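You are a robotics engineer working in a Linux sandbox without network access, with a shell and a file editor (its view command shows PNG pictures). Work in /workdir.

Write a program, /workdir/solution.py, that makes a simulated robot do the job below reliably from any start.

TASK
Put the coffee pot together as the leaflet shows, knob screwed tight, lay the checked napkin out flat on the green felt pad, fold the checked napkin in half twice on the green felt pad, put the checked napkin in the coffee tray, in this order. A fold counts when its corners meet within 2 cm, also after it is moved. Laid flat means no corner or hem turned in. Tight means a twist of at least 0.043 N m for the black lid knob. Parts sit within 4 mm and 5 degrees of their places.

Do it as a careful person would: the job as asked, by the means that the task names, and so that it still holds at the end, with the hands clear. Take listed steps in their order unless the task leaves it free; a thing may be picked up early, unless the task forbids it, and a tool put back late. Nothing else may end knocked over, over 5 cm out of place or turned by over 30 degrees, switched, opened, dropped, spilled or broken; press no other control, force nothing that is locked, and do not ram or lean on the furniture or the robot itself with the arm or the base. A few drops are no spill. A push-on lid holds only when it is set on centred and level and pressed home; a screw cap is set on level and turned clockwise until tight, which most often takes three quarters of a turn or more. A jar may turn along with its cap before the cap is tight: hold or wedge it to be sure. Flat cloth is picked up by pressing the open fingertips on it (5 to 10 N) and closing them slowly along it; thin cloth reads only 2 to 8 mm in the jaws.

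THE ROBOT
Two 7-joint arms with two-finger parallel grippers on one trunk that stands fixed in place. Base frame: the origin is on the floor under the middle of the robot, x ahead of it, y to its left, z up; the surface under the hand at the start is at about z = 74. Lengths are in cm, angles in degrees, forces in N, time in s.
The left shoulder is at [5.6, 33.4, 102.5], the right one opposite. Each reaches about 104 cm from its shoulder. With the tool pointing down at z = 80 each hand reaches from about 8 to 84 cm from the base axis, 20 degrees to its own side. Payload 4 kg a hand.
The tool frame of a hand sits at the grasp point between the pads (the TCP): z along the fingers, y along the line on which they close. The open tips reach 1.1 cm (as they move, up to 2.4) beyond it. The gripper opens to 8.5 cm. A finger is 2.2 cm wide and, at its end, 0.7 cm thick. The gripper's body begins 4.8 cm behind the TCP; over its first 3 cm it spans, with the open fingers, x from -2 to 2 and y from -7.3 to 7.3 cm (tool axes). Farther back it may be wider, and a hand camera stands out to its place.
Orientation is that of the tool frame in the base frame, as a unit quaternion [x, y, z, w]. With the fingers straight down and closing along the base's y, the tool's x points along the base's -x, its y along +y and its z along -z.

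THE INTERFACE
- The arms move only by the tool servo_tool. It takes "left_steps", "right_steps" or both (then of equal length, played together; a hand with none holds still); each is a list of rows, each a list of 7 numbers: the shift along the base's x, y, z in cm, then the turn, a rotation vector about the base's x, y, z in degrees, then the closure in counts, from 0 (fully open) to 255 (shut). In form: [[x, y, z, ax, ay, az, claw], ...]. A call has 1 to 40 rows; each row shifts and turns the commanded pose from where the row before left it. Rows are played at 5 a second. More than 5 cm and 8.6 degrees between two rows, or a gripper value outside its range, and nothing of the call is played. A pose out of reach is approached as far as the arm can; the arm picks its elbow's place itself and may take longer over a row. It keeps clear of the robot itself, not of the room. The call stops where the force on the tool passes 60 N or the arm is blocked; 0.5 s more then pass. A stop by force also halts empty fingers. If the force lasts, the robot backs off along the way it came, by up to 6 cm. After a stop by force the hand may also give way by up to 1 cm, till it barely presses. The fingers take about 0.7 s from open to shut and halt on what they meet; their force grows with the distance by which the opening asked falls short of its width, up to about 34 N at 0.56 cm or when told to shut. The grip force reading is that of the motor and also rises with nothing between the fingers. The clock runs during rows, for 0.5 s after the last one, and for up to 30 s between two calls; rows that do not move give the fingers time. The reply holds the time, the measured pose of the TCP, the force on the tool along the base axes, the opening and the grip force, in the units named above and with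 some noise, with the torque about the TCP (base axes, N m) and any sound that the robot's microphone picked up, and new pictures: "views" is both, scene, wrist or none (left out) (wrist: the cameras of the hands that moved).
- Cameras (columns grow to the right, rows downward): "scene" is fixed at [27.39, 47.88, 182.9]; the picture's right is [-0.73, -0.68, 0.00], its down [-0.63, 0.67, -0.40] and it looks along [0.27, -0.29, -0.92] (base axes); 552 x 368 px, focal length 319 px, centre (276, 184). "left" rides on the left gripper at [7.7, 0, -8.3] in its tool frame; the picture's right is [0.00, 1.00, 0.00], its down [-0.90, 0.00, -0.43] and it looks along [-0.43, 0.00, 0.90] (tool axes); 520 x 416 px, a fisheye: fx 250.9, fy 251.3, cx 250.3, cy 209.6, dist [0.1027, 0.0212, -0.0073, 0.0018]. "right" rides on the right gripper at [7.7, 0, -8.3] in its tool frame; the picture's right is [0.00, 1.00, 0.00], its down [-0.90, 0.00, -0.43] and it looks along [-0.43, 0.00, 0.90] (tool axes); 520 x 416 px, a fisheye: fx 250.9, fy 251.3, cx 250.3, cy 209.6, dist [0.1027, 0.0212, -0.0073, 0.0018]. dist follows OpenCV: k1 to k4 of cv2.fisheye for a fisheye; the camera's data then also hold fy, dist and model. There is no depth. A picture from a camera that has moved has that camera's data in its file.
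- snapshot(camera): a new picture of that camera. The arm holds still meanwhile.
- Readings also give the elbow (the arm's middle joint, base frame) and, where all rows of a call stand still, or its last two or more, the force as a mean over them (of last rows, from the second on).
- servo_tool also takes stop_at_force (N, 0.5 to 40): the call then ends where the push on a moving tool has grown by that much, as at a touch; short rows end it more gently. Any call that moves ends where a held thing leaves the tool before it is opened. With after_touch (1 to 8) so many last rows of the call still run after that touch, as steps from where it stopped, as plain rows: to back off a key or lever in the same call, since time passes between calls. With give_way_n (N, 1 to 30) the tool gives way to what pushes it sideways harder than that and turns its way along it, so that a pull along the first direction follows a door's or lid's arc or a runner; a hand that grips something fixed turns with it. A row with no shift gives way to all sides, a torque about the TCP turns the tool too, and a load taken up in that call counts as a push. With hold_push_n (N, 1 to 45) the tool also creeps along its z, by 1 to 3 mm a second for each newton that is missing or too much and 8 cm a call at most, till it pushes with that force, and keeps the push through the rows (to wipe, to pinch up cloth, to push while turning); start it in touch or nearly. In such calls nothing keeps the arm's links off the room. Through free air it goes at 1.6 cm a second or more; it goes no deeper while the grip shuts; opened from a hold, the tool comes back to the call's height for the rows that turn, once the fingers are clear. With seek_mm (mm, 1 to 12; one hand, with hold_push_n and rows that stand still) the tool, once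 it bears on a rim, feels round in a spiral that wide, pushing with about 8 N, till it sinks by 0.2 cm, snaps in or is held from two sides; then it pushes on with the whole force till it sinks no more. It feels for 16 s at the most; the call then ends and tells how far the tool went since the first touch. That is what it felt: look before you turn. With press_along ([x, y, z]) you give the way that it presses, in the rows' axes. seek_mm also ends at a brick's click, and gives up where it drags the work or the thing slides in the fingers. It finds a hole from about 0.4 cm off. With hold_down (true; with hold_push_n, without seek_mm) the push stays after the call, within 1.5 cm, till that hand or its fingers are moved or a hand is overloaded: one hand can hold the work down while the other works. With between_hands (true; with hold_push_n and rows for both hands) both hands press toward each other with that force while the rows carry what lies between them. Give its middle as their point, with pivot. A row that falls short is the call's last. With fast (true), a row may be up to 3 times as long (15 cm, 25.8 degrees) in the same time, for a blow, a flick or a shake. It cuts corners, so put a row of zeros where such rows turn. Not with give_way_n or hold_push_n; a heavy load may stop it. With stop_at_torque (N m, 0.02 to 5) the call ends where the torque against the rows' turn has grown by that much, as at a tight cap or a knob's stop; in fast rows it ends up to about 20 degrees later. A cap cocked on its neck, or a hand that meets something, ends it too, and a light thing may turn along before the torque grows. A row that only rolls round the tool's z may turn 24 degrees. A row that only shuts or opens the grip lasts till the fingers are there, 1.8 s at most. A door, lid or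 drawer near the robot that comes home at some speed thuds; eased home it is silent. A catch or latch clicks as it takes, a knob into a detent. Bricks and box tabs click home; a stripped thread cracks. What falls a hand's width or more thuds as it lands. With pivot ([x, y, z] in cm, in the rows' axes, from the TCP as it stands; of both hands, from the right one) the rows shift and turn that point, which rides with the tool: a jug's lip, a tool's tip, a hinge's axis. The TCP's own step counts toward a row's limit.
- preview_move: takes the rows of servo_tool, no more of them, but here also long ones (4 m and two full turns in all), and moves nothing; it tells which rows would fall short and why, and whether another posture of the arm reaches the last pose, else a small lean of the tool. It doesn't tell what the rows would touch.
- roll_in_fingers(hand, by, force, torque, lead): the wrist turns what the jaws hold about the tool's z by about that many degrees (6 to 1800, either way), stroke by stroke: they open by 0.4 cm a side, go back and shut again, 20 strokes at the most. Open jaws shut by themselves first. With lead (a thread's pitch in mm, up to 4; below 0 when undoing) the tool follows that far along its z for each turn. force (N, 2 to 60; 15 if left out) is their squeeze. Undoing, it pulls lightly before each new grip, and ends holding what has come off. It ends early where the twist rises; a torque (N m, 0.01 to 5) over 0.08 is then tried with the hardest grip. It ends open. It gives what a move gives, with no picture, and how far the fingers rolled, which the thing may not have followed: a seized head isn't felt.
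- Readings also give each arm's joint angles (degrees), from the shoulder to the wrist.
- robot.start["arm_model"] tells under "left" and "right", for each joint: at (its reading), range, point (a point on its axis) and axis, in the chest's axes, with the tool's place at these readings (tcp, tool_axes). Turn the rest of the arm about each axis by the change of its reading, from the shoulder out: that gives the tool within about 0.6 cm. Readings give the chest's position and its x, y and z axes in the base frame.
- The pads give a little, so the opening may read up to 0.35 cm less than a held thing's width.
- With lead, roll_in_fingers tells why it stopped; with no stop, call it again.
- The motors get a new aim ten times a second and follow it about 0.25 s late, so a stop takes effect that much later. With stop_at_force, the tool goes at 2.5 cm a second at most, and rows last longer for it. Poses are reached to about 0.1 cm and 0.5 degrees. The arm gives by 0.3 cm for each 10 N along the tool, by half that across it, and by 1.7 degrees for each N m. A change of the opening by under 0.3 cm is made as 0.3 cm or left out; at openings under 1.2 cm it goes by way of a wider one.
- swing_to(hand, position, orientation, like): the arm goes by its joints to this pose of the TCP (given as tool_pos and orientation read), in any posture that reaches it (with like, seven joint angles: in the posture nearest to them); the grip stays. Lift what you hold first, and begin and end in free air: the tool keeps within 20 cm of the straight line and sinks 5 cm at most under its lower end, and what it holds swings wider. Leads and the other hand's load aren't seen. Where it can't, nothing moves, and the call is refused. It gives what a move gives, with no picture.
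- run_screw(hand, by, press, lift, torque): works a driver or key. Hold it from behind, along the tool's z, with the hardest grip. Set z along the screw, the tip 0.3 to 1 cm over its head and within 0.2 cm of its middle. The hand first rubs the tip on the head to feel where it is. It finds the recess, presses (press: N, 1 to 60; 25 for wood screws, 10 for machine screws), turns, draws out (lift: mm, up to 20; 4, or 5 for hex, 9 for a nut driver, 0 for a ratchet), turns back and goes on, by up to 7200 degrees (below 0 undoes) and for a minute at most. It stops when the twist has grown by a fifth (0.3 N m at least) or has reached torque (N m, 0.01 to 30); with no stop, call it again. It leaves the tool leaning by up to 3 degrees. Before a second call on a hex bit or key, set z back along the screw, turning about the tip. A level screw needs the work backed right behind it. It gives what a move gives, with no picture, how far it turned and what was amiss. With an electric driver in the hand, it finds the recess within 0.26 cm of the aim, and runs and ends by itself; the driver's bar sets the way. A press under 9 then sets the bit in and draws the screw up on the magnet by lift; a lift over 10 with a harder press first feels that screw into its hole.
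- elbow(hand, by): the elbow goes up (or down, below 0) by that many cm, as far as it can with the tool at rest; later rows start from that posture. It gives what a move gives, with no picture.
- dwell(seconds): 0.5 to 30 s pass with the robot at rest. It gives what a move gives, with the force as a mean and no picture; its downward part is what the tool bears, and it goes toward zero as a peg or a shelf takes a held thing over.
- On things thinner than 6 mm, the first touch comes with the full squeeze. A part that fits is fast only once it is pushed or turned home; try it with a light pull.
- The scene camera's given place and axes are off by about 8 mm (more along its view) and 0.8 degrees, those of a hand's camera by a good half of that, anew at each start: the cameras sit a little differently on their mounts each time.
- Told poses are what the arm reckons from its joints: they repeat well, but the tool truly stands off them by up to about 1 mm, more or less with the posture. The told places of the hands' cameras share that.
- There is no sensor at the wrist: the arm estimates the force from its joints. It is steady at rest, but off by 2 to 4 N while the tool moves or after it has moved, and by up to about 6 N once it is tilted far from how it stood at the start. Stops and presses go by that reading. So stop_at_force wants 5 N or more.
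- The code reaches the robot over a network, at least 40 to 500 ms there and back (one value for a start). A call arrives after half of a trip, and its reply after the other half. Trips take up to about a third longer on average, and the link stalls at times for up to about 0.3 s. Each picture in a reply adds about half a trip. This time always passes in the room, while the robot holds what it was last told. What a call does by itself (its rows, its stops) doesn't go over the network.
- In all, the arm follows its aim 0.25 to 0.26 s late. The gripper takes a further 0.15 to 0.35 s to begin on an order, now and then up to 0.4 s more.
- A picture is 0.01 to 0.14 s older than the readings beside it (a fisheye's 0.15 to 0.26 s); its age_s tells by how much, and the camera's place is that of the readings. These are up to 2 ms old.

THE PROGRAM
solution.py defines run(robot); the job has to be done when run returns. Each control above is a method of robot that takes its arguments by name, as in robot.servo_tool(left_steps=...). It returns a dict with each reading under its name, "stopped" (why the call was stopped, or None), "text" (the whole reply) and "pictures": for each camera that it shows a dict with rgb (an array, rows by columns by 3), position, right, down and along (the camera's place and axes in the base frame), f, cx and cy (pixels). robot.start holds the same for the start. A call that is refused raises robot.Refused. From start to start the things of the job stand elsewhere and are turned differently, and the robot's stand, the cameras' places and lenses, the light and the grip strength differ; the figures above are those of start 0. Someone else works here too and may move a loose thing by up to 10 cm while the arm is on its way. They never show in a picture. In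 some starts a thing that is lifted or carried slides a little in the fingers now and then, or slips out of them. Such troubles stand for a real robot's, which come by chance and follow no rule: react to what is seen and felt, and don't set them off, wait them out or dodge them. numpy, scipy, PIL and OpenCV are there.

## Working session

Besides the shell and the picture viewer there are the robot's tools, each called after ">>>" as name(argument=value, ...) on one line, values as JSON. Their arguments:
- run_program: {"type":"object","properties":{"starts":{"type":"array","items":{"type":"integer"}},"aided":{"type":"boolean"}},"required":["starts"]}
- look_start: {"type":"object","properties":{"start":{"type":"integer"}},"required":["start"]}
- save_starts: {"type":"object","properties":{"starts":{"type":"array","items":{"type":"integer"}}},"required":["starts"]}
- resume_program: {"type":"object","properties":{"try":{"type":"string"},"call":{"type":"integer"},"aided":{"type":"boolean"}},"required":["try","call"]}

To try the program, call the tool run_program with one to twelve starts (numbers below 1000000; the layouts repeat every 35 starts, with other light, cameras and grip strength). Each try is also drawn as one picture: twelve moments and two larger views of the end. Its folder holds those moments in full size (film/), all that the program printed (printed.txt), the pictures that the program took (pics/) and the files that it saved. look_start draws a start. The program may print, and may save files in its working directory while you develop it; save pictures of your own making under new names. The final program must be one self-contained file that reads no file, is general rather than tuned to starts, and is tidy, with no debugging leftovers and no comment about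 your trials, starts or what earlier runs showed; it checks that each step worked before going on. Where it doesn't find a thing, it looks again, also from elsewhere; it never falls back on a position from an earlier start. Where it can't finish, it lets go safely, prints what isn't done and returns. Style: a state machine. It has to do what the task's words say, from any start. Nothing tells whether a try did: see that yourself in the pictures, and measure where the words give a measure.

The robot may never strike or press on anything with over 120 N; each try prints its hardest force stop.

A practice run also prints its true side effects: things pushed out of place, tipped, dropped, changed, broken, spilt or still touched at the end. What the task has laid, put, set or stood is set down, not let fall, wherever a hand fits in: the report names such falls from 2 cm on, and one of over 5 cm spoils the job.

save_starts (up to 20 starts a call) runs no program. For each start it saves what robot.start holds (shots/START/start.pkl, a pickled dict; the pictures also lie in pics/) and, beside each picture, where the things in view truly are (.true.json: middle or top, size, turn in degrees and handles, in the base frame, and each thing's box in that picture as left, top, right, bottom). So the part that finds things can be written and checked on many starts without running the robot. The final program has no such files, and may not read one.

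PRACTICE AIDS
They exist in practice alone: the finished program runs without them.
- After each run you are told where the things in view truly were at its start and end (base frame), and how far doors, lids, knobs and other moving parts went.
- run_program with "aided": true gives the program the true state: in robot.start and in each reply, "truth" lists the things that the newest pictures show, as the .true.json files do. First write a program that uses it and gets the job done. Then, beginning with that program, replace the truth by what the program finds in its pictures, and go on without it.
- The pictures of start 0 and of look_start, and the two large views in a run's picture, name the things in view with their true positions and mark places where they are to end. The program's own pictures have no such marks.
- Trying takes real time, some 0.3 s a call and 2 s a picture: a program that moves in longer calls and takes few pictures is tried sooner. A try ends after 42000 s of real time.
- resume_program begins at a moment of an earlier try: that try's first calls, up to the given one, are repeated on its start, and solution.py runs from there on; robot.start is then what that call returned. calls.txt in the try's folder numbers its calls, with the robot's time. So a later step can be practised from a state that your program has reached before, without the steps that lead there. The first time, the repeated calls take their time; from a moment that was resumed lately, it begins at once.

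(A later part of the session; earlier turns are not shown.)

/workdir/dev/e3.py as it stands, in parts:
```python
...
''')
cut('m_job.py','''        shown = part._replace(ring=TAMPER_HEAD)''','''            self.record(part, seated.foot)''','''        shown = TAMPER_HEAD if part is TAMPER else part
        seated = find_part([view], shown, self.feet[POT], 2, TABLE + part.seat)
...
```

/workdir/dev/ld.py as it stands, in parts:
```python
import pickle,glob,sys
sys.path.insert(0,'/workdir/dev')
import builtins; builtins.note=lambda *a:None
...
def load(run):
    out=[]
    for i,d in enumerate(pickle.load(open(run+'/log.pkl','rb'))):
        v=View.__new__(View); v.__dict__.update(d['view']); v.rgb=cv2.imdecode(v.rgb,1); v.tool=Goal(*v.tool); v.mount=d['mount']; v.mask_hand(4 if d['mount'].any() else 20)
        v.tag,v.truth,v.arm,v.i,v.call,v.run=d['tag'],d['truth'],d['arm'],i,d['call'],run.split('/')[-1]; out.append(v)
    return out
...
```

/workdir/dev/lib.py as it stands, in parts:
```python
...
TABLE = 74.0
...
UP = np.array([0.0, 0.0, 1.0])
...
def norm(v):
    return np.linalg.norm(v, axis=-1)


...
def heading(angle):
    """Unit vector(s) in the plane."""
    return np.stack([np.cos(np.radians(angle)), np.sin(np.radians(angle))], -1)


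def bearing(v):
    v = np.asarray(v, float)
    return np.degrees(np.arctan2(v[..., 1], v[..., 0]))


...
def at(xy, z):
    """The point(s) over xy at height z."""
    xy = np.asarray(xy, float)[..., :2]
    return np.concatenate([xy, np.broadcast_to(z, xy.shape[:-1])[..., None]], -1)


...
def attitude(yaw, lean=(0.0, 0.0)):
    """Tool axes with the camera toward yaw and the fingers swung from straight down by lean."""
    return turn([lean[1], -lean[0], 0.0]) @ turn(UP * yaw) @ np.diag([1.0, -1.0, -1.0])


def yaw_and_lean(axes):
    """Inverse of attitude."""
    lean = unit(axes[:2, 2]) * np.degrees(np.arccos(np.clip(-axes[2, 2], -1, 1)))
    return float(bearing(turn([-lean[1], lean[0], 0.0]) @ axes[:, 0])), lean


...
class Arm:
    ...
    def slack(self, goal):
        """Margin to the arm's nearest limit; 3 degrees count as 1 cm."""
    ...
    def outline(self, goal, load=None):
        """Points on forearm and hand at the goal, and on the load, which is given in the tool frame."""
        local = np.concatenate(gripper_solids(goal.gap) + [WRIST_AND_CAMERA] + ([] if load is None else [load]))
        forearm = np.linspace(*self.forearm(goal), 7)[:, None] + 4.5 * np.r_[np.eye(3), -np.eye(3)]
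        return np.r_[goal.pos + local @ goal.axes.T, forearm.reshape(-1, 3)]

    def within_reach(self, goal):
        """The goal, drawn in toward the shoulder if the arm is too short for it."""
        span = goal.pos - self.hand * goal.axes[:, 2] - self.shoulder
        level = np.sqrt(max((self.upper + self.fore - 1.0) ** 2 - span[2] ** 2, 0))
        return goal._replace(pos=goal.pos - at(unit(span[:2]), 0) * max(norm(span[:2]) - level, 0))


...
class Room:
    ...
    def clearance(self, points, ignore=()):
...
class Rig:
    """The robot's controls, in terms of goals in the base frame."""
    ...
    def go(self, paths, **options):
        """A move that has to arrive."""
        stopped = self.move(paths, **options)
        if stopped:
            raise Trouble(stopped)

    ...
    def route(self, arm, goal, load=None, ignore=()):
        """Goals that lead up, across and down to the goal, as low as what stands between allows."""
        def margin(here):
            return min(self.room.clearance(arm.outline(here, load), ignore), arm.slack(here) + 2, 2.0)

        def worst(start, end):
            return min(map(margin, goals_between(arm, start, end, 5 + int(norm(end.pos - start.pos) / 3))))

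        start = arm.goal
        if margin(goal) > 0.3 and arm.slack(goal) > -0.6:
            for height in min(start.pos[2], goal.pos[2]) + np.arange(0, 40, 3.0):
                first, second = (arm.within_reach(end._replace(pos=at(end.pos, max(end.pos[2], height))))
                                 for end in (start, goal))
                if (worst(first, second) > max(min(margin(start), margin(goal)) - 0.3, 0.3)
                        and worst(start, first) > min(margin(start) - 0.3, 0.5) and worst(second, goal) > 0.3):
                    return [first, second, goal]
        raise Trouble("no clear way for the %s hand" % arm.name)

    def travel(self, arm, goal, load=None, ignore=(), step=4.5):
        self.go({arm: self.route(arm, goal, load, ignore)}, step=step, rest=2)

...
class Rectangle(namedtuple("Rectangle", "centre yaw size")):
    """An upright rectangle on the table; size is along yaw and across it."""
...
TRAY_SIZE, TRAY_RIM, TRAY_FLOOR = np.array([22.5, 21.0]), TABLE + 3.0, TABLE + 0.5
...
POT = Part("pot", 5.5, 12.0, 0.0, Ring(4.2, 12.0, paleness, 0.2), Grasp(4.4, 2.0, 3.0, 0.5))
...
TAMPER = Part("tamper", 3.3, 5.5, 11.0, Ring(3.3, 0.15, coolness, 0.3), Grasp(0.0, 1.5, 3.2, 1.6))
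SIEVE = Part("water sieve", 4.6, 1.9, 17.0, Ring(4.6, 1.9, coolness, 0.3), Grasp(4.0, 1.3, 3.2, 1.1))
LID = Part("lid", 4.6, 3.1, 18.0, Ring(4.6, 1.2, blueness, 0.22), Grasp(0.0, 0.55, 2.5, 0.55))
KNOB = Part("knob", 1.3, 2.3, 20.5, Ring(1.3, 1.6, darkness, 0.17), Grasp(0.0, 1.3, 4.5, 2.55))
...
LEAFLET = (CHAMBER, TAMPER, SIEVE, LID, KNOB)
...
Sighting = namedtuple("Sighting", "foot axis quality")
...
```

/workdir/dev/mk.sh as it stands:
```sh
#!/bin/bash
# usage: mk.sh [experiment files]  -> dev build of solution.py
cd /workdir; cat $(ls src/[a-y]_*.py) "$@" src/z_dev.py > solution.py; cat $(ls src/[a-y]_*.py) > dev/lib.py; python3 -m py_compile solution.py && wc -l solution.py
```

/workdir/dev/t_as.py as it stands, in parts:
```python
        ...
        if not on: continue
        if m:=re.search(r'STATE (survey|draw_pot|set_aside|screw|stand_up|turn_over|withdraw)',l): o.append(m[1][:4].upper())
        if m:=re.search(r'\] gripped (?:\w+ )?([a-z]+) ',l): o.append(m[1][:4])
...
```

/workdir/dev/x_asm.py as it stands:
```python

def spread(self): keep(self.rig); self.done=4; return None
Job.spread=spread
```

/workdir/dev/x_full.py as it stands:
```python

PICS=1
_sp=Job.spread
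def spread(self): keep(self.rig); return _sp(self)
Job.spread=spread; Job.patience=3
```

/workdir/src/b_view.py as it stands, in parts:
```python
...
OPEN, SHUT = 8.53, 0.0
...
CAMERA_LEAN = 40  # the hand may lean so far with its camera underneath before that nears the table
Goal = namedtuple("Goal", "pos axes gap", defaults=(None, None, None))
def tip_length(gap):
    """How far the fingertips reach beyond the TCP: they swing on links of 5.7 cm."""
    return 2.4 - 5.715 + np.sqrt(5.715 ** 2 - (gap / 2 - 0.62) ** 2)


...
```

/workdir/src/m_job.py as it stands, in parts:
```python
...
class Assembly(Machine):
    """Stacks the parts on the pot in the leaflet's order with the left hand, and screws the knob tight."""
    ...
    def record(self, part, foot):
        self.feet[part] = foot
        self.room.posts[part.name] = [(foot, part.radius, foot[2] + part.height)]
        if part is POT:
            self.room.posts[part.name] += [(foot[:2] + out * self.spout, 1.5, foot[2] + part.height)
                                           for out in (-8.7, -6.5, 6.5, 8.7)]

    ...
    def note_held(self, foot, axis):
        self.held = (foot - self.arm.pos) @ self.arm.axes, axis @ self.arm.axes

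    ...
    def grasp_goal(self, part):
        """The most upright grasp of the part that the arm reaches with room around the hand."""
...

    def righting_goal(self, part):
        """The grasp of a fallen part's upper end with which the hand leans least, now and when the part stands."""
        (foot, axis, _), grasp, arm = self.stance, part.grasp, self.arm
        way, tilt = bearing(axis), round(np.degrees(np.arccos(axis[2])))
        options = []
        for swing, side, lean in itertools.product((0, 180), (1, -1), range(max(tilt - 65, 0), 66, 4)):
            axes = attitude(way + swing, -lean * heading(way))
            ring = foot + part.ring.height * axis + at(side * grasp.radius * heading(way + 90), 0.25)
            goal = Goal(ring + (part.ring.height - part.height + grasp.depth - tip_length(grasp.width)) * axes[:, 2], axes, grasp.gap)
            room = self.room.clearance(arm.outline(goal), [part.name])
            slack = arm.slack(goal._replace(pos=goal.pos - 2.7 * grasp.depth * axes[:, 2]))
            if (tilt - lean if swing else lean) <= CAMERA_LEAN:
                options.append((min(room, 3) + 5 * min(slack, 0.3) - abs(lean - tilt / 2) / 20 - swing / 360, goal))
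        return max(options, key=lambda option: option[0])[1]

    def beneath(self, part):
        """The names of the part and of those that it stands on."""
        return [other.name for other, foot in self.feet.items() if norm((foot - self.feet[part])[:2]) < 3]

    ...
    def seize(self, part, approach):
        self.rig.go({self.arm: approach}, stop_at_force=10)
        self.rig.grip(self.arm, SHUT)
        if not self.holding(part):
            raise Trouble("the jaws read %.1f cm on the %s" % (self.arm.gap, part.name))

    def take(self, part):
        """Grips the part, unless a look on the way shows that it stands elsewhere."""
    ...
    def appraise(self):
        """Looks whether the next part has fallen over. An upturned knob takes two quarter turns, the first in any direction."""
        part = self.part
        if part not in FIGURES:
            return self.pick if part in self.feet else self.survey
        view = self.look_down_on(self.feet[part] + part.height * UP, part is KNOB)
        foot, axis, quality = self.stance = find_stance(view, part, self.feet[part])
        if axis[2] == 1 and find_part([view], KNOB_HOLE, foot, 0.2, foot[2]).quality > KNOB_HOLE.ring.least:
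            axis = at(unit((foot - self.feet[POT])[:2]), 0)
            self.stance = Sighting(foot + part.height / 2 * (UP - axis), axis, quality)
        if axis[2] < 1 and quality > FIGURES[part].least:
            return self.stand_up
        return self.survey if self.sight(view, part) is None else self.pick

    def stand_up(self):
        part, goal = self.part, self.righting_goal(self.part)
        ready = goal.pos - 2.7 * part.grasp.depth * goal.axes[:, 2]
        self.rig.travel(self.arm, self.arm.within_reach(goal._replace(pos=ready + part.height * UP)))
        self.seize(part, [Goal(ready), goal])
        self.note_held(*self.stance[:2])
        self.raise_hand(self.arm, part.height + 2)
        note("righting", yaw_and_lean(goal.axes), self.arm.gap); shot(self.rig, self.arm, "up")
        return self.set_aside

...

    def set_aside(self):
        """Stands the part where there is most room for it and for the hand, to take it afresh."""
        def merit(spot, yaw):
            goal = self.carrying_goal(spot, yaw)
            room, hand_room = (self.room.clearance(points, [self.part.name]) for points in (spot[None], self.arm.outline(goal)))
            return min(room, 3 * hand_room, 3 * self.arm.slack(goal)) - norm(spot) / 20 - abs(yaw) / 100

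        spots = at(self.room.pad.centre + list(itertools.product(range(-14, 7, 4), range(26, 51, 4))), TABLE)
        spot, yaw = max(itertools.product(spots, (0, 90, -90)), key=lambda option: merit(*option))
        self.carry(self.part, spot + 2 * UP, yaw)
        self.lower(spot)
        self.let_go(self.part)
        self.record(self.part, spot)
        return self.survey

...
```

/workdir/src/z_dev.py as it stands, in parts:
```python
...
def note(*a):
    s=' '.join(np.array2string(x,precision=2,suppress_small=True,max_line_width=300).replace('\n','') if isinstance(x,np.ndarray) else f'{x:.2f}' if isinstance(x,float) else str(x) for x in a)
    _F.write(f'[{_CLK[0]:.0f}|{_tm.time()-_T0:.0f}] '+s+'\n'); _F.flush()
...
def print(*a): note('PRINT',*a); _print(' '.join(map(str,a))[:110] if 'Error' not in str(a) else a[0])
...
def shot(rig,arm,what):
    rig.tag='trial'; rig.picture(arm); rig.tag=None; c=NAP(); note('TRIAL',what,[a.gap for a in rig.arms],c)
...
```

>>> run_program(starts=[141,142,143,144,145,146], aided=true)

```text
start 141: the program ran to its end; ended at 564 s after 230 calls; force stops 0; side effects: none; picture: runs/101_start141/film.png
truly, at the start (base frame, cm): blue enamel pot middle [65.6, 41.9, 80.0], turned -3.0 degrees; filter chamber middle [72.8, 59.4, 78.0], turned 3.0 degrees; coffee tamper middle [58.7, 53.6, 76.7], turned -78.0 degrees; water sieve middle [44.7, 63.5, 74.9], turned 30.0 degrees; enamel lid middle [44.8, 42.1, 75.5], turned -172.0 degrees; black lid knob middle [55.6, 72.8, 75.1], turned -65.0 degrees; checked napkin middle [49.9, -21.1, 75.7], its own corners [[43.6, -12.6, 74.4], [40.6, -18.7, 75.1], [61.1, -23.3, 74.1], [53.5, -15.2, 74.1]], 23% lying open; green felt pad top [58.0, 15.3,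 74.4], turned -90.0 degrees; coffee tray top [83.2, -15.6, 74.5], turned -86.0 degrees; leaflet middle [87.7, 28.8, 87.3], turned -90.0 degrees
truly, at the end (base frame, cm): blue enamel pot middle [65.6, 41.9, 80.0], turned -3.0 degrees; filter chamber middle [65.9, 41.8, 88.6], turned -26.0 degrees; water sieve middle [66.0, 41.8, 91.9], turned 167.0 degrees; enamel lid middle [65.9, 41.8, 93.5], turned -27.0 degrees; black lid knob middle [65.9, 41.8, 95.7], turned 124.0 degrees; checked napkin middle [49.9, -21.1, 75.7], its own corners [[43.6, -12.6, 74.4], [40.6, -18.7, 75.1], [61.1, -23.3, 74.1], [53.5, -15.2, 74.1]], 23% lying open; green felt pad top [58.0, 15.3, 74.4], turned -90.0 degrees; coffee tray top [83.2, -15.6, 74.5], turned -86.0 degrees; leaflet middle [87.7, 28.8, 87.3], turned -90.0 degrees
appraise: no clear way for the left hand

start 142: the program ran to its end; ended at 364 s after 182 calls; force stops 0; side effects: none; picture: runs/101_start142/film.png
truly, at the start (base frame, cm): blue enamel pot middle [73.8, 36.0, 80.0], turned 4.0 degrees; filter chamber middle [73.4, 59.9, 78.0], turned 114.0 degrees; coffee tamper middle [58.1, 40.0, 76.7], turned -81.0 degrees; water sieve middle [55.2, 61.4, 74.9], turned -57.0 degrees; enamel lid middle [46.5, 34.7, 75.5], turned 156.0 degrees; black lid knob middle [70.5, 48.4, 75.1], turned -158.0 degrees; checked napkin middle [56.4, -25.2, 75.9], its own corners [[50.4, -14.8, 74.1], [46.7, -23.6, 74.9], [62.7, -26.1, 75.9], [57.3, -21.1, 74.4]], 20% lying open; green felt pad top [63.0, 10.3, 74.4], turned -90.0 degrees; coffee tray top [82.4, -24.2, 74.5], turned -65.0 degrees
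truly, at the end (base frame, cm): blue enamel pot middle [68.1, 38.8, 80.0], turned -1.0 degrees; filter chamber middle [68.4, 38.9, 88.6], turned 84.0 degrees; coffee tamper middle [58.1, 40.0, 76.7], turned -81.0 degrees; water sieve middle [55.2, 61.4, 74.9], turned -57.0 degrees; enamel lid middle [46.5, 34.7, 75.5], turned 156.0 degrees; black lid knob middle [70.5, 48.4, 75.1], turned -158.0 degrees; checked napkin middle [56.4, -25.2, 75.9], its own corners [[50.4, -14.8, 74.1], [46.7, -23.6, 74.9], [62.7, -26.1, 75.9], [57.3, -21.1, 74.4]], 20% lying open; green felt pad top [63.0, 10.3, 74.4], turned -90.0 degrees; coffee tray top [82.4, -24.2, 74.5], turned -65.0 degrees
draw_pot: the pot is not where it was
pick: no clear way for the left hand
pick: no clear way for the left hand
pick: no clear way for the left hand
pick: no clear way for the left hand
pick: no clear way for the left hand
pick: no clear way for the left hand
pick: no clear way for the left hand
pick: no clear way for the left hand
Not done: putting the coffee pot together; laying the napkin out flat; folding the napkin twice; putting the n

start 143: the program ran to its end; ended at 498 s after 240 calls; force stops 0; side effects: none; picture: runs/101_start143/film.png
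truly, at the start (base frame, cm): blue enamel pot middle [65.5, 25.6, 80.0], turned 5.0 degrees; filter chamber middle [74.2, 49.6, 78.0], turned -169.0 degrees; coffee tamper middle [51.0, 38.2, 76.7], turned -113.0 degrees; water sieve middle [55.7, 50.9, 74.9], turned -74.0 degrees; enamel lid middle [47.4, 23.9, 75.5], turned 102.0 degrees; black lid knob middle [43.2, 39.4, 75.1], turned 148.0 degrees; checked napkin middle [47.8, -29.4, 75.9], its own corners [[45.2, -19.9, 74.1], [38.5, -26.3, 74.2], [52.6, -30.5, 77.5], [50.9, -24.6, 74.7]], 19% lying open; green felt pad top [58.0, 0.3, 74.4], turned -90.0 degrees; coffee tray top [77.7, -37.0, 74.5], turned -113.0 degrees; coffee tray middle [77.7, -37.0, 75.5], turned -113.0 degrees
truly, at the end (base frame, cm): blue enamel pot middle [65.6, 25.5, 80.0], turned 4.0 degrees; filter chamber middle [65.8, 25.4, 88.6], turned 93.0 degrees; water sieve middle [65.9, 25.4, 91.9], turned -141.0 degrees; enamel lid middle [65.8, 25.3, 93.5], turned 39.0 degrees; black lid knob middle [65.8, 25.3, 95.7], turned 67.0 degrees; checked napkin middle [47.8, -29.4, 75.9], its own corners [[45.2, -19.9, 74.1], [38.5, -26.3, 74.2], [52.6, -30.5, 77.5], [50.9, -24.6, 74.7]], 19% lying open; green felt pad top [58.0, 0.3, 74.4], turned -90.0 degrees; coffee tray top [77.7, -37.0, 74.5], turned -113.0 degrees; leaflet middle [90.1, 15.5, 87.3], turned -85.0 degrees; coffee tray middle [77.7, -37.0, 75.5], turned -113.0 degrees

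start 144: the program ran to its end; ended at 470 s after 232 calls; force stops 0; side effects: none; picture: runs/101_start144/film.png
truly, at the start (base frame, cm): blue enamel pot middle [62.9, 25.7, 80.0], turned 3.0 degrees; filter chamber middle [74.4, 39.5, 78.0], turned -179.0 degrees; coffee tamper middle [64.3, 53.5, 76.7], turned -34.0 degrees; water sieve middle [44.0, 41.1, 74.9], turned 82.0 degrees; enamel lid middle [44.2, 28.9, 75.5], turned -4.0 degrees; black lid knob middle [60.3, 38.9, 75.1], turned -51.0 degrees; checked napkin middle [48.8, -38.3, 75.7], its own corners [[39.8, -28.1, 77.2], [38.9, -34.6, 75.0], [57.0, -41.7, 74.1], [51.0, -33.8, 74.7]], 25% lying open; green felt pad top [58.0, 0.3, 74.4], turned -90.0 degrees; coffee tray top [80.2, -31.1, 74.5], turned -54.0 degrees
truly, at the end (base frame, cm): blue enamel pot middle [62.9, 25.7, 80.0], turned 3.0 degrees; filter chamber middle [63.2, 25.6, 88.6], turned 147.0 degrees; enamel lid middle [63.1, 25.6, 93.5], turned 152.0 degrees; black lid knob middle [63.1, 25.6, 95.7], turned 124.0 degrees; checked napkin middle [48.8, -38.3, 75.7], its own corners [[39.8, -28.1, 77.2], [38.9, -34.6, 75.0], [57.0, -41.7, 74.1], [51.0, -33.8, 74.7]], 25% lying open; green felt pad top [58.0, 0.3, 74.4], turned -90.0 degrees; coffee tray top [80.2, -31.1, 74.5], turned -54.0 degrees
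appraise: no clear way for the left hand

start 145: the program ran to its end; ended at 576 s after 255 calls; force stops 0; side effects: none; picture: runs/101_start145/film.png
truly, at the start (base frame, cm): blue enamel pot middle [67.5, 29.8, 80.0], turned 24.0 degrees; filter chamber middle [75.0, 46.5, 78.0], turned 94.0 degrees; coffee tamper middle [61.5, 45.4, 76.7], turned 124.0 degrees; water sieve middle [51.8, 60.1, 74.9], turned -166.0 degrees; enamel lid middle [47.2, 35.0, 75.5], turned -18.0 degrees; black lid knob middle [51.9, 47.5, 75.1], turned -37.0 degrees; checked napkin middle [56.9, -21.4, 75.5], its own corners [[49.5, -11.1, 74.5], [47.5, -18.6, 75.4], [66.1, -27.6, 74.1], [58.1, -14.6, 75.8]], 24% lying open; green felt pad top [63.0, 5.3, 74.4], turned -90.0 degrees; coffee tray top [89.7, -28.6, 74.5], turned -68.0 degrees
truly, at the end (base frame, cm): blue enamel pot middle [67.5, 29.8, 80.0], turned 25.0 degrees; filter chamber middle [67.8, 29.8, 88.6], turned -41.0 degrees; enamel lid middle [67.9, 29.7, 93.5], turned 151.0 degrees; black lid knob middle [67.9, 29.7, 95.7], turned 19.0 degrees; checked napkin middle [56.9, -21.4, 75.5], its own corners [[49.5, -11.1, 74.5], [47.5, -18.6, 75.4], [66.1, -27.6, 74.1], [58.1, -14.6, 75.8]], 24% lying open; green felt pad top [63.0, 5.3, 74.4], turned -90.0 degrees; coffee tray top [89.7, -28.6, 74.5], turned -68.0 degrees

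start 146: the program ran to its end; ended at 518 s after 255 calls; force stops 0; side effects: none; picture: runs/101_start146/film.png
truly, at the start (base frame, cm): blue enamel pot middle [65.7, 30.9, 80.0], turned -23.0 degrees; filter chamber middle [64.2, 56.2, 78.0], turned -9.0 degrees; coffee tamper middle [59.9, 45.7, 76.7], turned 90.0 degrees; water sieve middle [45.4, 42.1, 74.9], turned -94.0 degrees; enamel lid middle [45.1, 28.4, 75.5], turned -84.0 degrees; black lid knob middle [46.5, 54.9, 75.1], turned 83.0 degrees; checked napkin middle [48.2, -25.6, 76.1], its own corners [[44.6, -15.5, 74.1], [42.4, -24.4, 76.1], [49.9, -27.5, 78.4], [50.7, -18.9, 75.2]], 19% lying open; green felt pad top [58.0, 5.3, 74.4], turned -90.0 degrees; coffee tray top [82.0, -27.7, 74.5], turned -59.0 degrees
truly, at the end (base frame, cm): blue enamel pot middle [65.7, 30.9, 80.0], turned -23.0 degrees; filter chamber middle [66.0, 30.8, 88.6], turned -153.0 degrees; water sieve middle [66.1, 30.9, 91.9], turned -165.0 degrees; enamel lid middle [66.1, 30.8, 93.5], turned 94.0 degrees; black lid knob middle [66.1, 30.8, 95.7], turned -141.0 degrees; checked napkin middle [48.2, -25.6, 76.1], its own corners [[44.6, -15.5, 74.1], [42.4, -24.4, 76.1], [49.9, -27.5, 78.4], [50.7, -18.9, 75.2]], 19% lying open; green felt pad top [58.0, 5.3, 74.4], turned -90.0 degrees; coffee tray top [82.0, -27.7, 74.5], turned -59.0 degrees
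```

```bash
cd /workdir; python3 dev/t_as.py 101; for s in 141 142 143 144 145 146; do echo == $s; grep -hE "\] (stance|righting)|KEEP" runs/101_start$s/log.txt | grep -v KEEP | cut -c1-150; done; grep -h KEEP runs/101_start142/log.txt | tail -1 | sed "s/.*'posts'//" | cut -c1-700; grep -B8 -m1 "pick: no clear" runs/101_start142/log.txt | cut -c1-200;  grep -B5 -m1 "appraise: no clear" runs/101_start144/log.txt | cut -c1-200
```

```text
101/141  SURV cham <appraise: no clear way for the left hand> SET_ SURV cham tamp siev lid knob TOP90 SURV STAN SET_ SURV knob r.12/.62 SCRE DONE
101/142  SURV DRAW <moved> NOTIN SURV cham TOP0 SURV cham <pick: no clear way for the left hand> NOTIN SURV <pick: no clear way for the left hand> SURV <pick: no clear way for the left hand> SURV <pick: no clear way for the left hand> SURV <pick: no clear way for the left hand> SURV <pick: no clear way for the left hand> SURV <pick: no clear way for the left hand> SURV <pick: no clear way for the left hand> SURV WITH <Not done: putting the coffee pot together; laying >
101/143  SURV cham TOP0 SURV cham sh0.6 tamp siev lid knob TOP90 SURV STAN SET_ SURV knob sh0.2 r.08/.47 SCRE DONE
101/144  SURV cham <appraise: no clear way for the left hand> SET_ SURV cham tamp siev lid knob TOP90 SURV STAN SET_ SURV knob r.08/.59 SCRE DONE
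101/145  SURV cham TOP60 SURV STAN SET_ SURV cham tamp siev slid0.3 tilt5. lid sh0.3 knob TOP90 SURV STAN SET_ SURV knob sh0.2 r.11/.59 SCRE DONE
101/146  SURV cham TOP92 SURV STAN SET_ SURV cham tamp siev lid knob TOP90 SURV STAN SET_ SURV knob sh0.2 r.11/.67 SCRE DONE
== 141
[125|113] stance filter chamber [64.16 65.29 74.  ] [ 0.5  -0.87 -0.03] 0.48 [0.43 0.48] 0.47
[322|320] stance knob [59.29 62.4  74.  ] [-0.44  0.9   0.  ] 0.98 [0.96 0.98] 0.96
[334|329] righting (116.00000000000001, array([ 16.21973243, -33.25537971])) 2.56
[368|363] stance knob [44.19 53.18 74.  ] [0. 0. 1.] 0.99 [0.99 0.95] 0.95
== 142
[156|145] stance filter chamber [80.49 53.58 74.  ] [ 0.31 -0.95 -0.03] 0.45 [0.38 0.45] 0.44
== 143
[106|104] stance filter chamber [71.42 28.43 74.  ] [0.7  0.51 0.5 ] 0.61 [0.61 0.57] 0.57
[275|289] stance knob [56.35 38.06 74.  ] [-0.67  0.74  0.  ] 0.97 [0.95 0.97] 0.95
[287|297] righting (132.0, array([ 24.75783244, -27.49635854])) 2.52
[317|330] stance knob [47.92 42.02 74.  ] [0. 0. 1.] 0.99 [0.99 0.96] 0.96
== 144
[107|104] stance filter chamber [52.4  50.58 74.  ] [ 0.03 -1.   -0.03] 0.45 [0.39 0.45] 0.44
[263|277] stance knob [62.36 46.06 74.  ] [-0.99  0.14  0.  ] 0.98 [0.97 0.98] 0.97
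[275|286] righting (172.0, array([36.63991854, -5.14940474])) 2.52
[307|319] stance knob [47.91 42.25 74.  ] [0. 0. 1.] 0.99 [0.99 0.96] 0.96
== 145
[121|113] stance filter chamber [73.5  48.28 74.  ] [-0.43  0.75  0.5 ] 0.96 [0.96 0.81] 0.81
[137|125] righting (119.99999999999999, array([ 14.        , -24.24871131])) 0.65
[168|158] stance filter chamber [69.63 55.54 74.  ] [ 0.37 -0.93 -0.03] 0.44 [0.39 0.44] 0.44
[340|344] stance knob [74.83 45.49 74.  ] [-0.24  0.97  0.  ] 0.98 [0.97 0.98] 0.97
[352|354] righting (104.0, array([  8.95111014, -35.90094187])) 2.52
[382|385] stance knob [48.95 38.99 74.  ] [0. 0. 1.] 0.99 [0.99 0.95] 0.95
== 146
[108|105] stance filter chamber [71.18 51.22 74.  ] [-0.5   0.87 -0.03] 0.96 [0.77 0.96] 0.85
[123|116] righting (119.99999999999999, array([ 19.5       , -33.77499075])) 0.77
[152|148] stance filter chamber [56.42 55.84 74.  ] [ 0.44 -0.9  -0.03] 0.42 [0.37 0.42] 0.41
[301|316] stance knob [58.59 50.54 74.  ] [-0.94  0.34  0.  ] 0.98 [0.96 0.98] 0.96
[312|326] righting (160.0, array([ 34.76862697, -12.6547453 ])) 2.57
[340|356] stance knob [47.91 43.48 74.  ] [0. 0. 1.] 0.99 [0.99 0.95] 0.95
: {'pot': [([68.39228551921254, 38.853419372631365, 74.00053123698804], 5.5, 86.00053123698804), ([59.69228551921253, 38.853419372631365], 1.5, 86.00053123698804), ([61.892285519212535, 38.853419372631365], 1.5, 86.00053123698804), ([74.89228551921254, 38.853419372631365], 1.5, 86.00053123698804), ([77.09228551921254, 38.853419372631365], 1.5, 86.00053123698804)], 'lid': [([46.4455017909683, 34.60857242011383, 74.0], 4.6, 77.1)], 'filter chamber': [([80.9, 53.7, 78.0], 6.6, 83.2)], 'water sieve': [([55.17705613046968, 61.28480881727899, 74.0], 4.6, 75.9)], 'tamper': [([57.94096817543366, 39.945465516500555, 74.0], 3.3, 79.5)], 'knob': [([70.4325969917503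, 48.303356342698166, 74.0], 1.3, 76.3
[179|171]    #82 servo_tool  |l [67.31, 42.9, 92.95] F[-1.1, 0.1, 0.5] T-0.09 g1.88 q[-10, 37, 0, 78, 0, 49, 4] E38  
[180|172]    #83 servo_tool  |l [67.34, 42.89, 97.16] F[-0.2, 0.2, 0.6] T-0.12 g1.88 q[-10, 35, 0, 74, 0, 56, 4] E38  
[180|172] STATE inspect 2
[183|173]    #84 servo_tool  |l [63.02, 38.28, 105.66] F[-0.8, -2.2, 0.0] T-0.02 g8.53 q[-6, 26, 0, 72, 0, 68, 0] E35  
[183|174]    #85 pic 32 left look<look_down_on<inspect<run
[183|174] inspect filter chamber [-0.13 -0.04 10.6 ] 0.70 ERR [-0.11 -0.1   0.    0.  ]
[183|174] STATE appraise 1
[183|174] STATE pick 1
[183|174] PRINT pick: no clear way for the left hand
[75|67]    #35 servo_tool  |l [73.96, 43.63, 82.16] F[-1.1, 1.3, -0.5] T0.04 g0.48 q[-7, 65, 6, 37, -5, 78, 6] E38  
[75|69]    #36 pic 15 left take<topple<appraise<run
[75|69] gripped filter chamber 0.48 nominal [-0.06  0.08 -0.    0.  ] -0.09
[78|72]    #37 servo_tool  |l [73.94, 43.64, 91.14] F[0.7, -1.4, -1.7] T-0.07 g0.48 q[-8, 63, 6, 26, -5, 91, 5] E39  
[78|73] no spot
[78|73] PRINT appraise: no clear way for the left hand
```

```bash
cd /workdir; cat > /tmp/e.py <<'E'
import sys; sys.path.insert(0,'/workdir/dev'); from ed import *
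cut('m_job.py','    def righting_goal','    def beneath(self','''    def slanting_approach(self, part):
        """Two goals that lead the fingers from aside to the upper end of a part that has fallen over or is hemmed in.

        The hand leans as little as the room allows, both now and when it sets the part down upright.
        """
        (foot, axis, _), grasp, arm = self.stance, part.grasp, self.arm
        tilt = round(np.degrees(np.arccos(axis[2])))
        below = 0 if grasp.radius else grasp.depth / 2
        ways = [bearing(axis)] if tilt else range(0, 360, 20)
        options = []
        for way, swing, side, lean in itertools.product(ways, (0, 180), (1, -1), range(max(tilt - 65, 0), 66, 5)):
            axes = attitude(way + swing, -lean * heading(way))
            touch = foot + (part.height - below) * axis + at(side * grasp.radius * heading(way + 90), 0.25)
            goals = [Goal(touch + (beyond - tip_length(grasp.width)) * axes[:, 2], axes, grasp.gap)
                     for beyond in (-3.8, grasp.depth - below)]
            room = sum(min(self.room.clearance(arm.outline(goal), [part.name]), 2) for goal in goals)
            if (tilt - lean if swing else lean) <= CAMERA_LEAN:
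                options.append((room + 5 * min(arm.slack(goals[0]), 0.3) - abs(lean - tilt / 2) / 40 - swing / 500, goals))
        return max(options, key=lambda option: option[0])[1]

''')
cut('m_job.py','    def stand_up','    def set_aside','''    def fetch_out(self):
        part, arm = self.part, self.arm
        ready, goal = self.slanting_approach(part)
        above = arm.within_reach(ready._replace(pos=ready.pos + part.height * UP))
        self.rig.travel(arm, above)
        self.seize(part, [ready, goal])
        self.note_held(*self.stance[:2])
        self.rig.go({arm: [Goal(ready.pos), Goal(above.pos)]}, step=1)
        note("righting", yaw_and_lean(goal.axes), self.arm.gap); shot(self.rig, self.arm, "up")
        return self.set_aside

    def pick(self):
        part, arm, foot = self.part, self.arm, self.feet[self.part]
        on_stack = foot[2] > TABLE + 1
        if not on_stack and self.room.clearance(arm.outline(self.grasp_goal(part)), [part.name]) < 0.5:
            self.stance = Sighting(foot, UP, 1.0)
            return self.fetch_out
        self.take(part)
        self.rig.go({arm: [Goal(arm.pos + (max(self.stack_top - foot[2], 0) * on_stack + 2.5) * UP)]}, step=1)
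        return self.set_aside if on_stack or (part is KNOB and self.held[1][2] > -0.998) else self.offer

''')
sub('m_job.py','return self.stand_up','return self.fetch_out')
E
python3 /tmp/e.py; sed -i 's/stand_up|/stand_up|fetch_out|/' dev/t_as.py; dev/mk.sh dev/x_asm.py; cd dev; cat t_plan.py | head -20; cat > t_cr.py <<'E'
from ld import *
import pickle,types,time
st=pickle.load(open(sorted(glob.glob('/workdir/shots/*/start.pkl'))[0],'rb'))
rig=Rig(types.SimpleNamespace(start=st)); rig.room.pad=Rectangle(np.array([58.,10]),0,np.array([39,38.5])); rig.room.tray=Rectangle(np.array([80.,-25]),0,TRAY_SIZE)
for part,stack in((TAMPER,2),(LID,4),(KNOB,5),(SIEVE,3)):
  print(part.name)
  for gapr in(.2,1.5,3):
    o=[]
    for ang in(0,15,30,60,90,120,150,165,175,180):
        A=Assembly(rig); rig.room.posts={}; A.stack=[POT,*LEAFLET][:stack]; c=np.array([66.,37,74])
        for p in A.stack: A.record(p,c+p.seat*UP)
        A.record(part,c+at((5.5+part.radius+gapr)*heading(ang),0)); arm=A.arm; arm.pos=np.array([55,40,108.]); arm.axes=attitude(0); arm.asked_gap=OPEN
        g=A.grasp_goal(part); cl=rig.room.clearance(arm.outline(g),[part.name]); s='%.1f'%cl
        if cl<.5:
            A.stance=Sighting(A.feet[part],UP,1); r,g=A.slanting_approach(part); s+='>%.1f,%.1f@%.0f'%(*[rig.room.clearance(arm.outline(x),[part.name]) for x in(r,g)],norm(yaw_and_lean(g.axes)[1])); g=r._replace(pos=r.pos+part.height*UP)
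        else: g=g._replace(pos=g.pos+(part.grasp.depth+.8)*UP)
        try: rig.route(arm,arm.within_reach(g))
        except Trouble: s+='!'
        o.append(s)
    print('  ',gapr,' '.join(o))
E
python3 t_cr.py
```

```text
2172 solution.py
from ld import *
import pickle,json
class FR:
    def __init__(s,n): s.start=pickle.load(open(f'/workdir/shots/{n}/start.pkl','rb'))
def rigof(n):
    rig=Rig(FR(n)); T={}
    for f in glob.glob(f'/workdir/shots/{n}/pics/*.true.json'):
        j=json.load(open(f)); j=j['things'] if isinstance(j,dict) else j
        for a in j: T[a['name']]=a
    r=rig.room; r.pad=Rectangle(np.array(T['green felt pad']['top'][:2]),0,np.array([39,38.5])); t=T['coffee tray']; r.tray=Rectangle(np.array(t.get('top',t.get('centre'))[:2]),t['yaw'],TRAY_SIZE)
    t=T.get('blue enamel pot') or dict(centre=r.pad.centre+[7,25],yaw=0); c=np.array(t['centre'][:2])
    r.posts['pot']=[(c,5.5,86.),(c,4.6,94),(c,1.5,97)]+[(c+o*heading(t['yaw']),1.5,86.) for o in(-8.7,-6.5,6.5,8.7)]
    return rig
if __name__=='__main__':
  for n in range(0,20,2):
    rig=rigof(n); M=ClothWork(rig); L,R=rig.arms; p=rig.room.pad.centre
    near,far=p+[-14,-16.6],p+[1.6,-16.6]
    W=Nip(far+1.5*heading(135),225,6.2,0,(-2,)); out=[]
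    for nip in (Nip(near+2*heading(45),135,6),Nip(near+[1.5,2.5],90,3.5),Nip(near+[1,1.6],0,4)):
        g=M.pinch_goals({L:nip,R:W}); out.append(g and ([np.round(np.r_[yaw_and_lean(x.axes)]).astype(int).tolist() for x in g.values()],round(float(M.apart(g)),1)))
tamper
   0.2 -0.2>0.1,-0.2@0 -0.8>0.5,-0.9@10! -0.2>1.2,0.8@5 0.0>3.2,2.1@10 0.5>3.0,2.1@10 0.2>3.2,2.1@10 -0.0>1.9,0.8@15 -0.1>1.9,-0.1@30 -0.3>1.1,-0.3@40 -1.2>1.0,0.1@40!
   1.5 0.0>0.2,0.1@0 0.1>0.6,0.5@0 1.0 1.3 1.4 1.4 1.1 0.7 -0.0>2.2,-0.1@40 -1.0>2.1,0.1@40!
   3 0.1>0.7,0.5@5 1.3 1.4 2.7 2.7 2.6 2.5 1.4 0.3>2.0,1.0@15 -0.5>3.2,0.9@35!
lid
   0.2 -0.3>-0.2,-0.2@0! -0.1>2.3,-0.1@40 1.3 1.2 1.3 1.3 1.3 0.4>2.2,0.6@25 -0.4>2.0,-0.3@40 -1.1>2.0,-0.1@40!
   1.5 -0.5>0.4,-0.6@0! -0.1>1.8,0.2@25 1.2 2.5 2.5 2.4 1.2 0.6 -0.4>2.0,0.8@20 -0.5>2.9,0.7@35!
   3 -0.5>1.4,0.1@55 -0.1>2.0,0.5@35 2.4 3.1 3.9 3.4 2.4 2.5 1.8 1.1
knob
   0.2 -1.6>-0.4,-1.1@5! -1.8>-1.0,-1.1@5! -1.6>0.1,-1.0@10! -1.8>1.8,0.7@15 -1.6>2.2,0.3@25 -1.8>2.2,0.7@20 -1.6>2.1,-0.5@40 -1.6>2.0,-1.3@60 -1.8>0.7,-0.3@40 -2.1>0.8,-0.1@40!
   1.5 -1.1>0.6,-1.1@5! -1.2>-0.6,-1.1@5! -0.9>1.0,-0.2@10! -0.7>3.1,2.0@15 -0.6>2.7,1.5@15 -0.8>3.1,2.0@15 -0.9>2.0,0.2@25 -1.0>1.8,-0.8@40 -1.5>1.9,-0.3@55 -1.0>1.1,0.8@40!
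   3 -0.5>0.4,-0.4@0 -0.7>0.9,-0.9@5! -0.6>1.9,0.6@5 0.7 0.8 0.8 -0.6>2.2,1.3@10 -0.6>2.2,0.7@25 -0.6>2.0,0.6@35 -1.0>2.1,0.8@40!
water sieve
   0.2 -1.0>2.2,-0.0@65 1.2 0.8 2.0 2.0 2.0 0.9 1.0 -0.5>2.3,0.6@35 -0.5>2.4,0.5@40
   1.5 -0.4>1.7,-0.3@40 0.2>2.1,0.8@25 1.7 3.2 3.0 3.0 3.0 1.4 0.9 1.0
   3 -0.1>0.5,0.0@5 0.5 2.3 4.2 4.4 4.5 2.7 2.7 2.4 2.4
```

```bash
cd /workdir/dev; sed -i "s/        except Trouble: s+='!'/        except Trouble: s+='!'; ang==180 and print('     ',yaw_and_lean(g.axes),arm.slack(g),[round(float(rig.room.clearance(arm.outline(g._replace(pos=g.pos+h*UP)))),1) for h in(0,3,6,9)])/" t_cr.py; python3 t_cr.py | grep '^     '
```

```text
      (180.0, array([40., -0.])) 1.73466981271131 [1.7, 3.8, 6.2, 6.2]
      (180.0, array([40., -0.])) 2.1283796852120673 [2.2, 3.8, 6.8, 7.5]
      (180.0, array([35., -0.])) -1.2405701284271966 [3.2, 4.7, 7.0, 8.6]
      (180.0, array([40., -0.])) 1.8344747577157428 [2.0, 2.0, 3.1, 5.4]
      (180.0, array([35., -0.])) 1.9339559532335382 [2.9, 2.9, 3.7, 5.7]
      (180.0, array([40., -0.])) 4.696525745601164 [0.8, 0.8, 1.3, 3.6]
      (180.0, array([40., -0.])) 3.4222382375856384 [1.1, 1.1, 1.6, 3.6]
      (180.0, array([40., -0.])) 1.9549580422412305 [2.1, 2.1, 2.1, 3.6]
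```

```bash
cd /workdir; cat > /tmp/e.py <<'E'
import sys; sys.path.insert(0,'/workdir/dev'); from ed import *
sub('m_job.py','''            if (tilt - lean if swing else lean) <= CAMERA_LEAN:
                options.append((room + 5 * min(arm.slack(goals[0]), 0.3) - abs''','''            slack = min(arm.slack(goals[0]), arm.slack(arm.within_reach(Goal(touch, attitude(way + swing)))))
            if (tilt - lean if swing else lean) <= CAMERA_LEAN:
                options.append((room + 5 * min(slack, 0.3) - abs''')
E
python3 /tmp/e.py; dev/mk.sh dev/x_asm.py; cd dev; python3 t_cr.py
```

```text
2173 solution.py
tamper
      (-19.999999999999993, array([ 61.08, -22.23])) -1.6267974530803333 [2.2, 3.0, 5.1, 6.9]
   0.2 -0.2>0.1,-0.2@0 -0.8>0.5,-0.9@10! -0.2>1.2,0.8@5 0.0>3.2,2.1@10 0.5>3.0,2.1@10 0.2>3.2,2.1@10 -0.0>1.9,0.8@15 -0.1>1.9,-0.1@30 -0.3>1.1,-0.3@40 -1.2>2.2,-0.0@65!
   1.5 0.0>0.2,0.1@0 0.1>0.6,0.5@0 1.0 1.3 1.4 1.4 1.1 0.7 -0.0>2.2,-0.1@40 -1.0>1.8,-0.4@40
   3 0.1>0.7,0.5@5 1.3 1.4 2.7 2.7 2.6 2.5 1.4 0.3>2.0,1.0@15 -0.5>2.3,0.5@20
lid
   0.2 -0.3>-0.2,-0.2@0! -0.1>2.3,-0.1@40 1.3 1.2 1.3 1.3 1.3 0.4>2.2,0.6@25 -0.4>2.0,-0.3@40 -1.1>1.7,-0.6@40
   1.5 -0.5>0.4,-0.6@0! -0.1>1.8,0.2@25 1.2 2.5 2.5 2.4 1.2 0.6 -0.4>2.0,0.8@20 -0.5>2.2,0.2@30
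   3 -0.5>1.4,0.1@55 -0.1>2.0,0.5@35 2.4 3.1 3.9 3.4 2.4 2.5 1.8 1.1
knob
      (160.0, array([ 37.59, -13.68])) 5.911084905357707 [0.2, 0.2, 1.0, 3.6]
   0.2 -1.6>-0.4,-1.1@5! -1.8>-1.0,-1.1@5! -1.6>0.1,-1.0@10! -1.8>1.8,0.7@15 -1.6>2.2,0.3@25 -1.8>2.2,0.7@20 -1.6>2.1,-0.5@40 -1.6>2.0,-1.3@60 -1.8>-0.4,-0.5@10! -2.1>0.2,-0.1@40!
   1.5 -1.1>0.6,-1.1@5! -1.2>-0.6,-1.1@5! -0.9>1.0,-0.2@10! -0.7>3.1,2.0@15 -0.6>2.7,1.5@15 -0.8>3.1,2.0@15 -0.9>2.0,0.2@25 -1.0>1.8,-0.8@40 -1.5>1.9,-0.3@55 -1.0>2.0,0.3@65
   3 -0.5>0.4,-0.4@0 -0.7>0.9,-0.9@5! -0.6>1.9,0.6@5 0.7 0.8 0.8 -0.6>2.2,1.3@10 -0.6>2.2,0.7@25 -0.6>2.0,0.6@35 -1.0>1.8,0.4@40
water sieve
   0.2 -1.0>2.2,-0.0@65 1.2 0.8 2.0 2.0 2.0 0.9 1.0 -0.5>2.3,0.6@35 -0.5>2.4,0.5@40
   1.5 -0.4>1.7,-0.3@40 0.2>2.1,0.8@25 1.7 3.2 3.0 3.0 3.0 1.4 0.9 1.0
   3 -0.1>0.5,0.0@5 0.5 2.3 4.2 4.4 4.5 2.7 2.7 2.4 2.4
```

```bash
cd /workdir; cat > /tmp/e.py <<'E'
import sys; sys.path.insert(0,'/workdir/dev'); from ed import *
sub('m_job.py','''            room = sum(min(self.room.clearance(arm.outline(goal), [part.name]), 2) for goal in goals)
            slack = min(arm.slack(goals[0]), arm.slack(arm.within_reach(Goal(touch, attitude(way + swing)))))
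''','''            room = sum(min(self.room.clearance(arm.outline(goal), [part.name]), 2) for goal in goals)
            goals.insert(0, arm.within_reach(goals[0]._replace(pos=goals[0].pos + part.height * UP)))
            slack = min(map(arm.slack, goals + [arm.within_reach(Goal(touch, attitude(way + swing)))]))
''','"""Two goals that lead','"""Goals that lead','''        ready, goal = self.slanting_approach(part)
        above = arm.within_reach(ready._replace(pos=ready.pos + part.height * UP))
''','''        above, ready, goal = self.slanting_approach(part)
''')
E
python3 /tmp/e.py; dev/mk.sh dev/x_full.py; cd dev; python3 t_cr.py | head -3
```

```text
2175 solution.py
tamperTraceback (most recent call last):
  File "/workdir/dev/t_cr.py", line 15, in <module>
    A.stance=Sighting(A.feet[part],UP,1); r,g=A.slanting_approach(part); s+='>%.1f,%.1f@%.0f'%(*[rig.room.clearance(arm.outline(x),[part.name]) for x in(r,g)],norm(yaw_and_lean(g.axes)[1])); g=r._replace(pos=r.pos+part.height*UP)
                                          ^^^
ValueError: too many values to unpack (expected 2)
```

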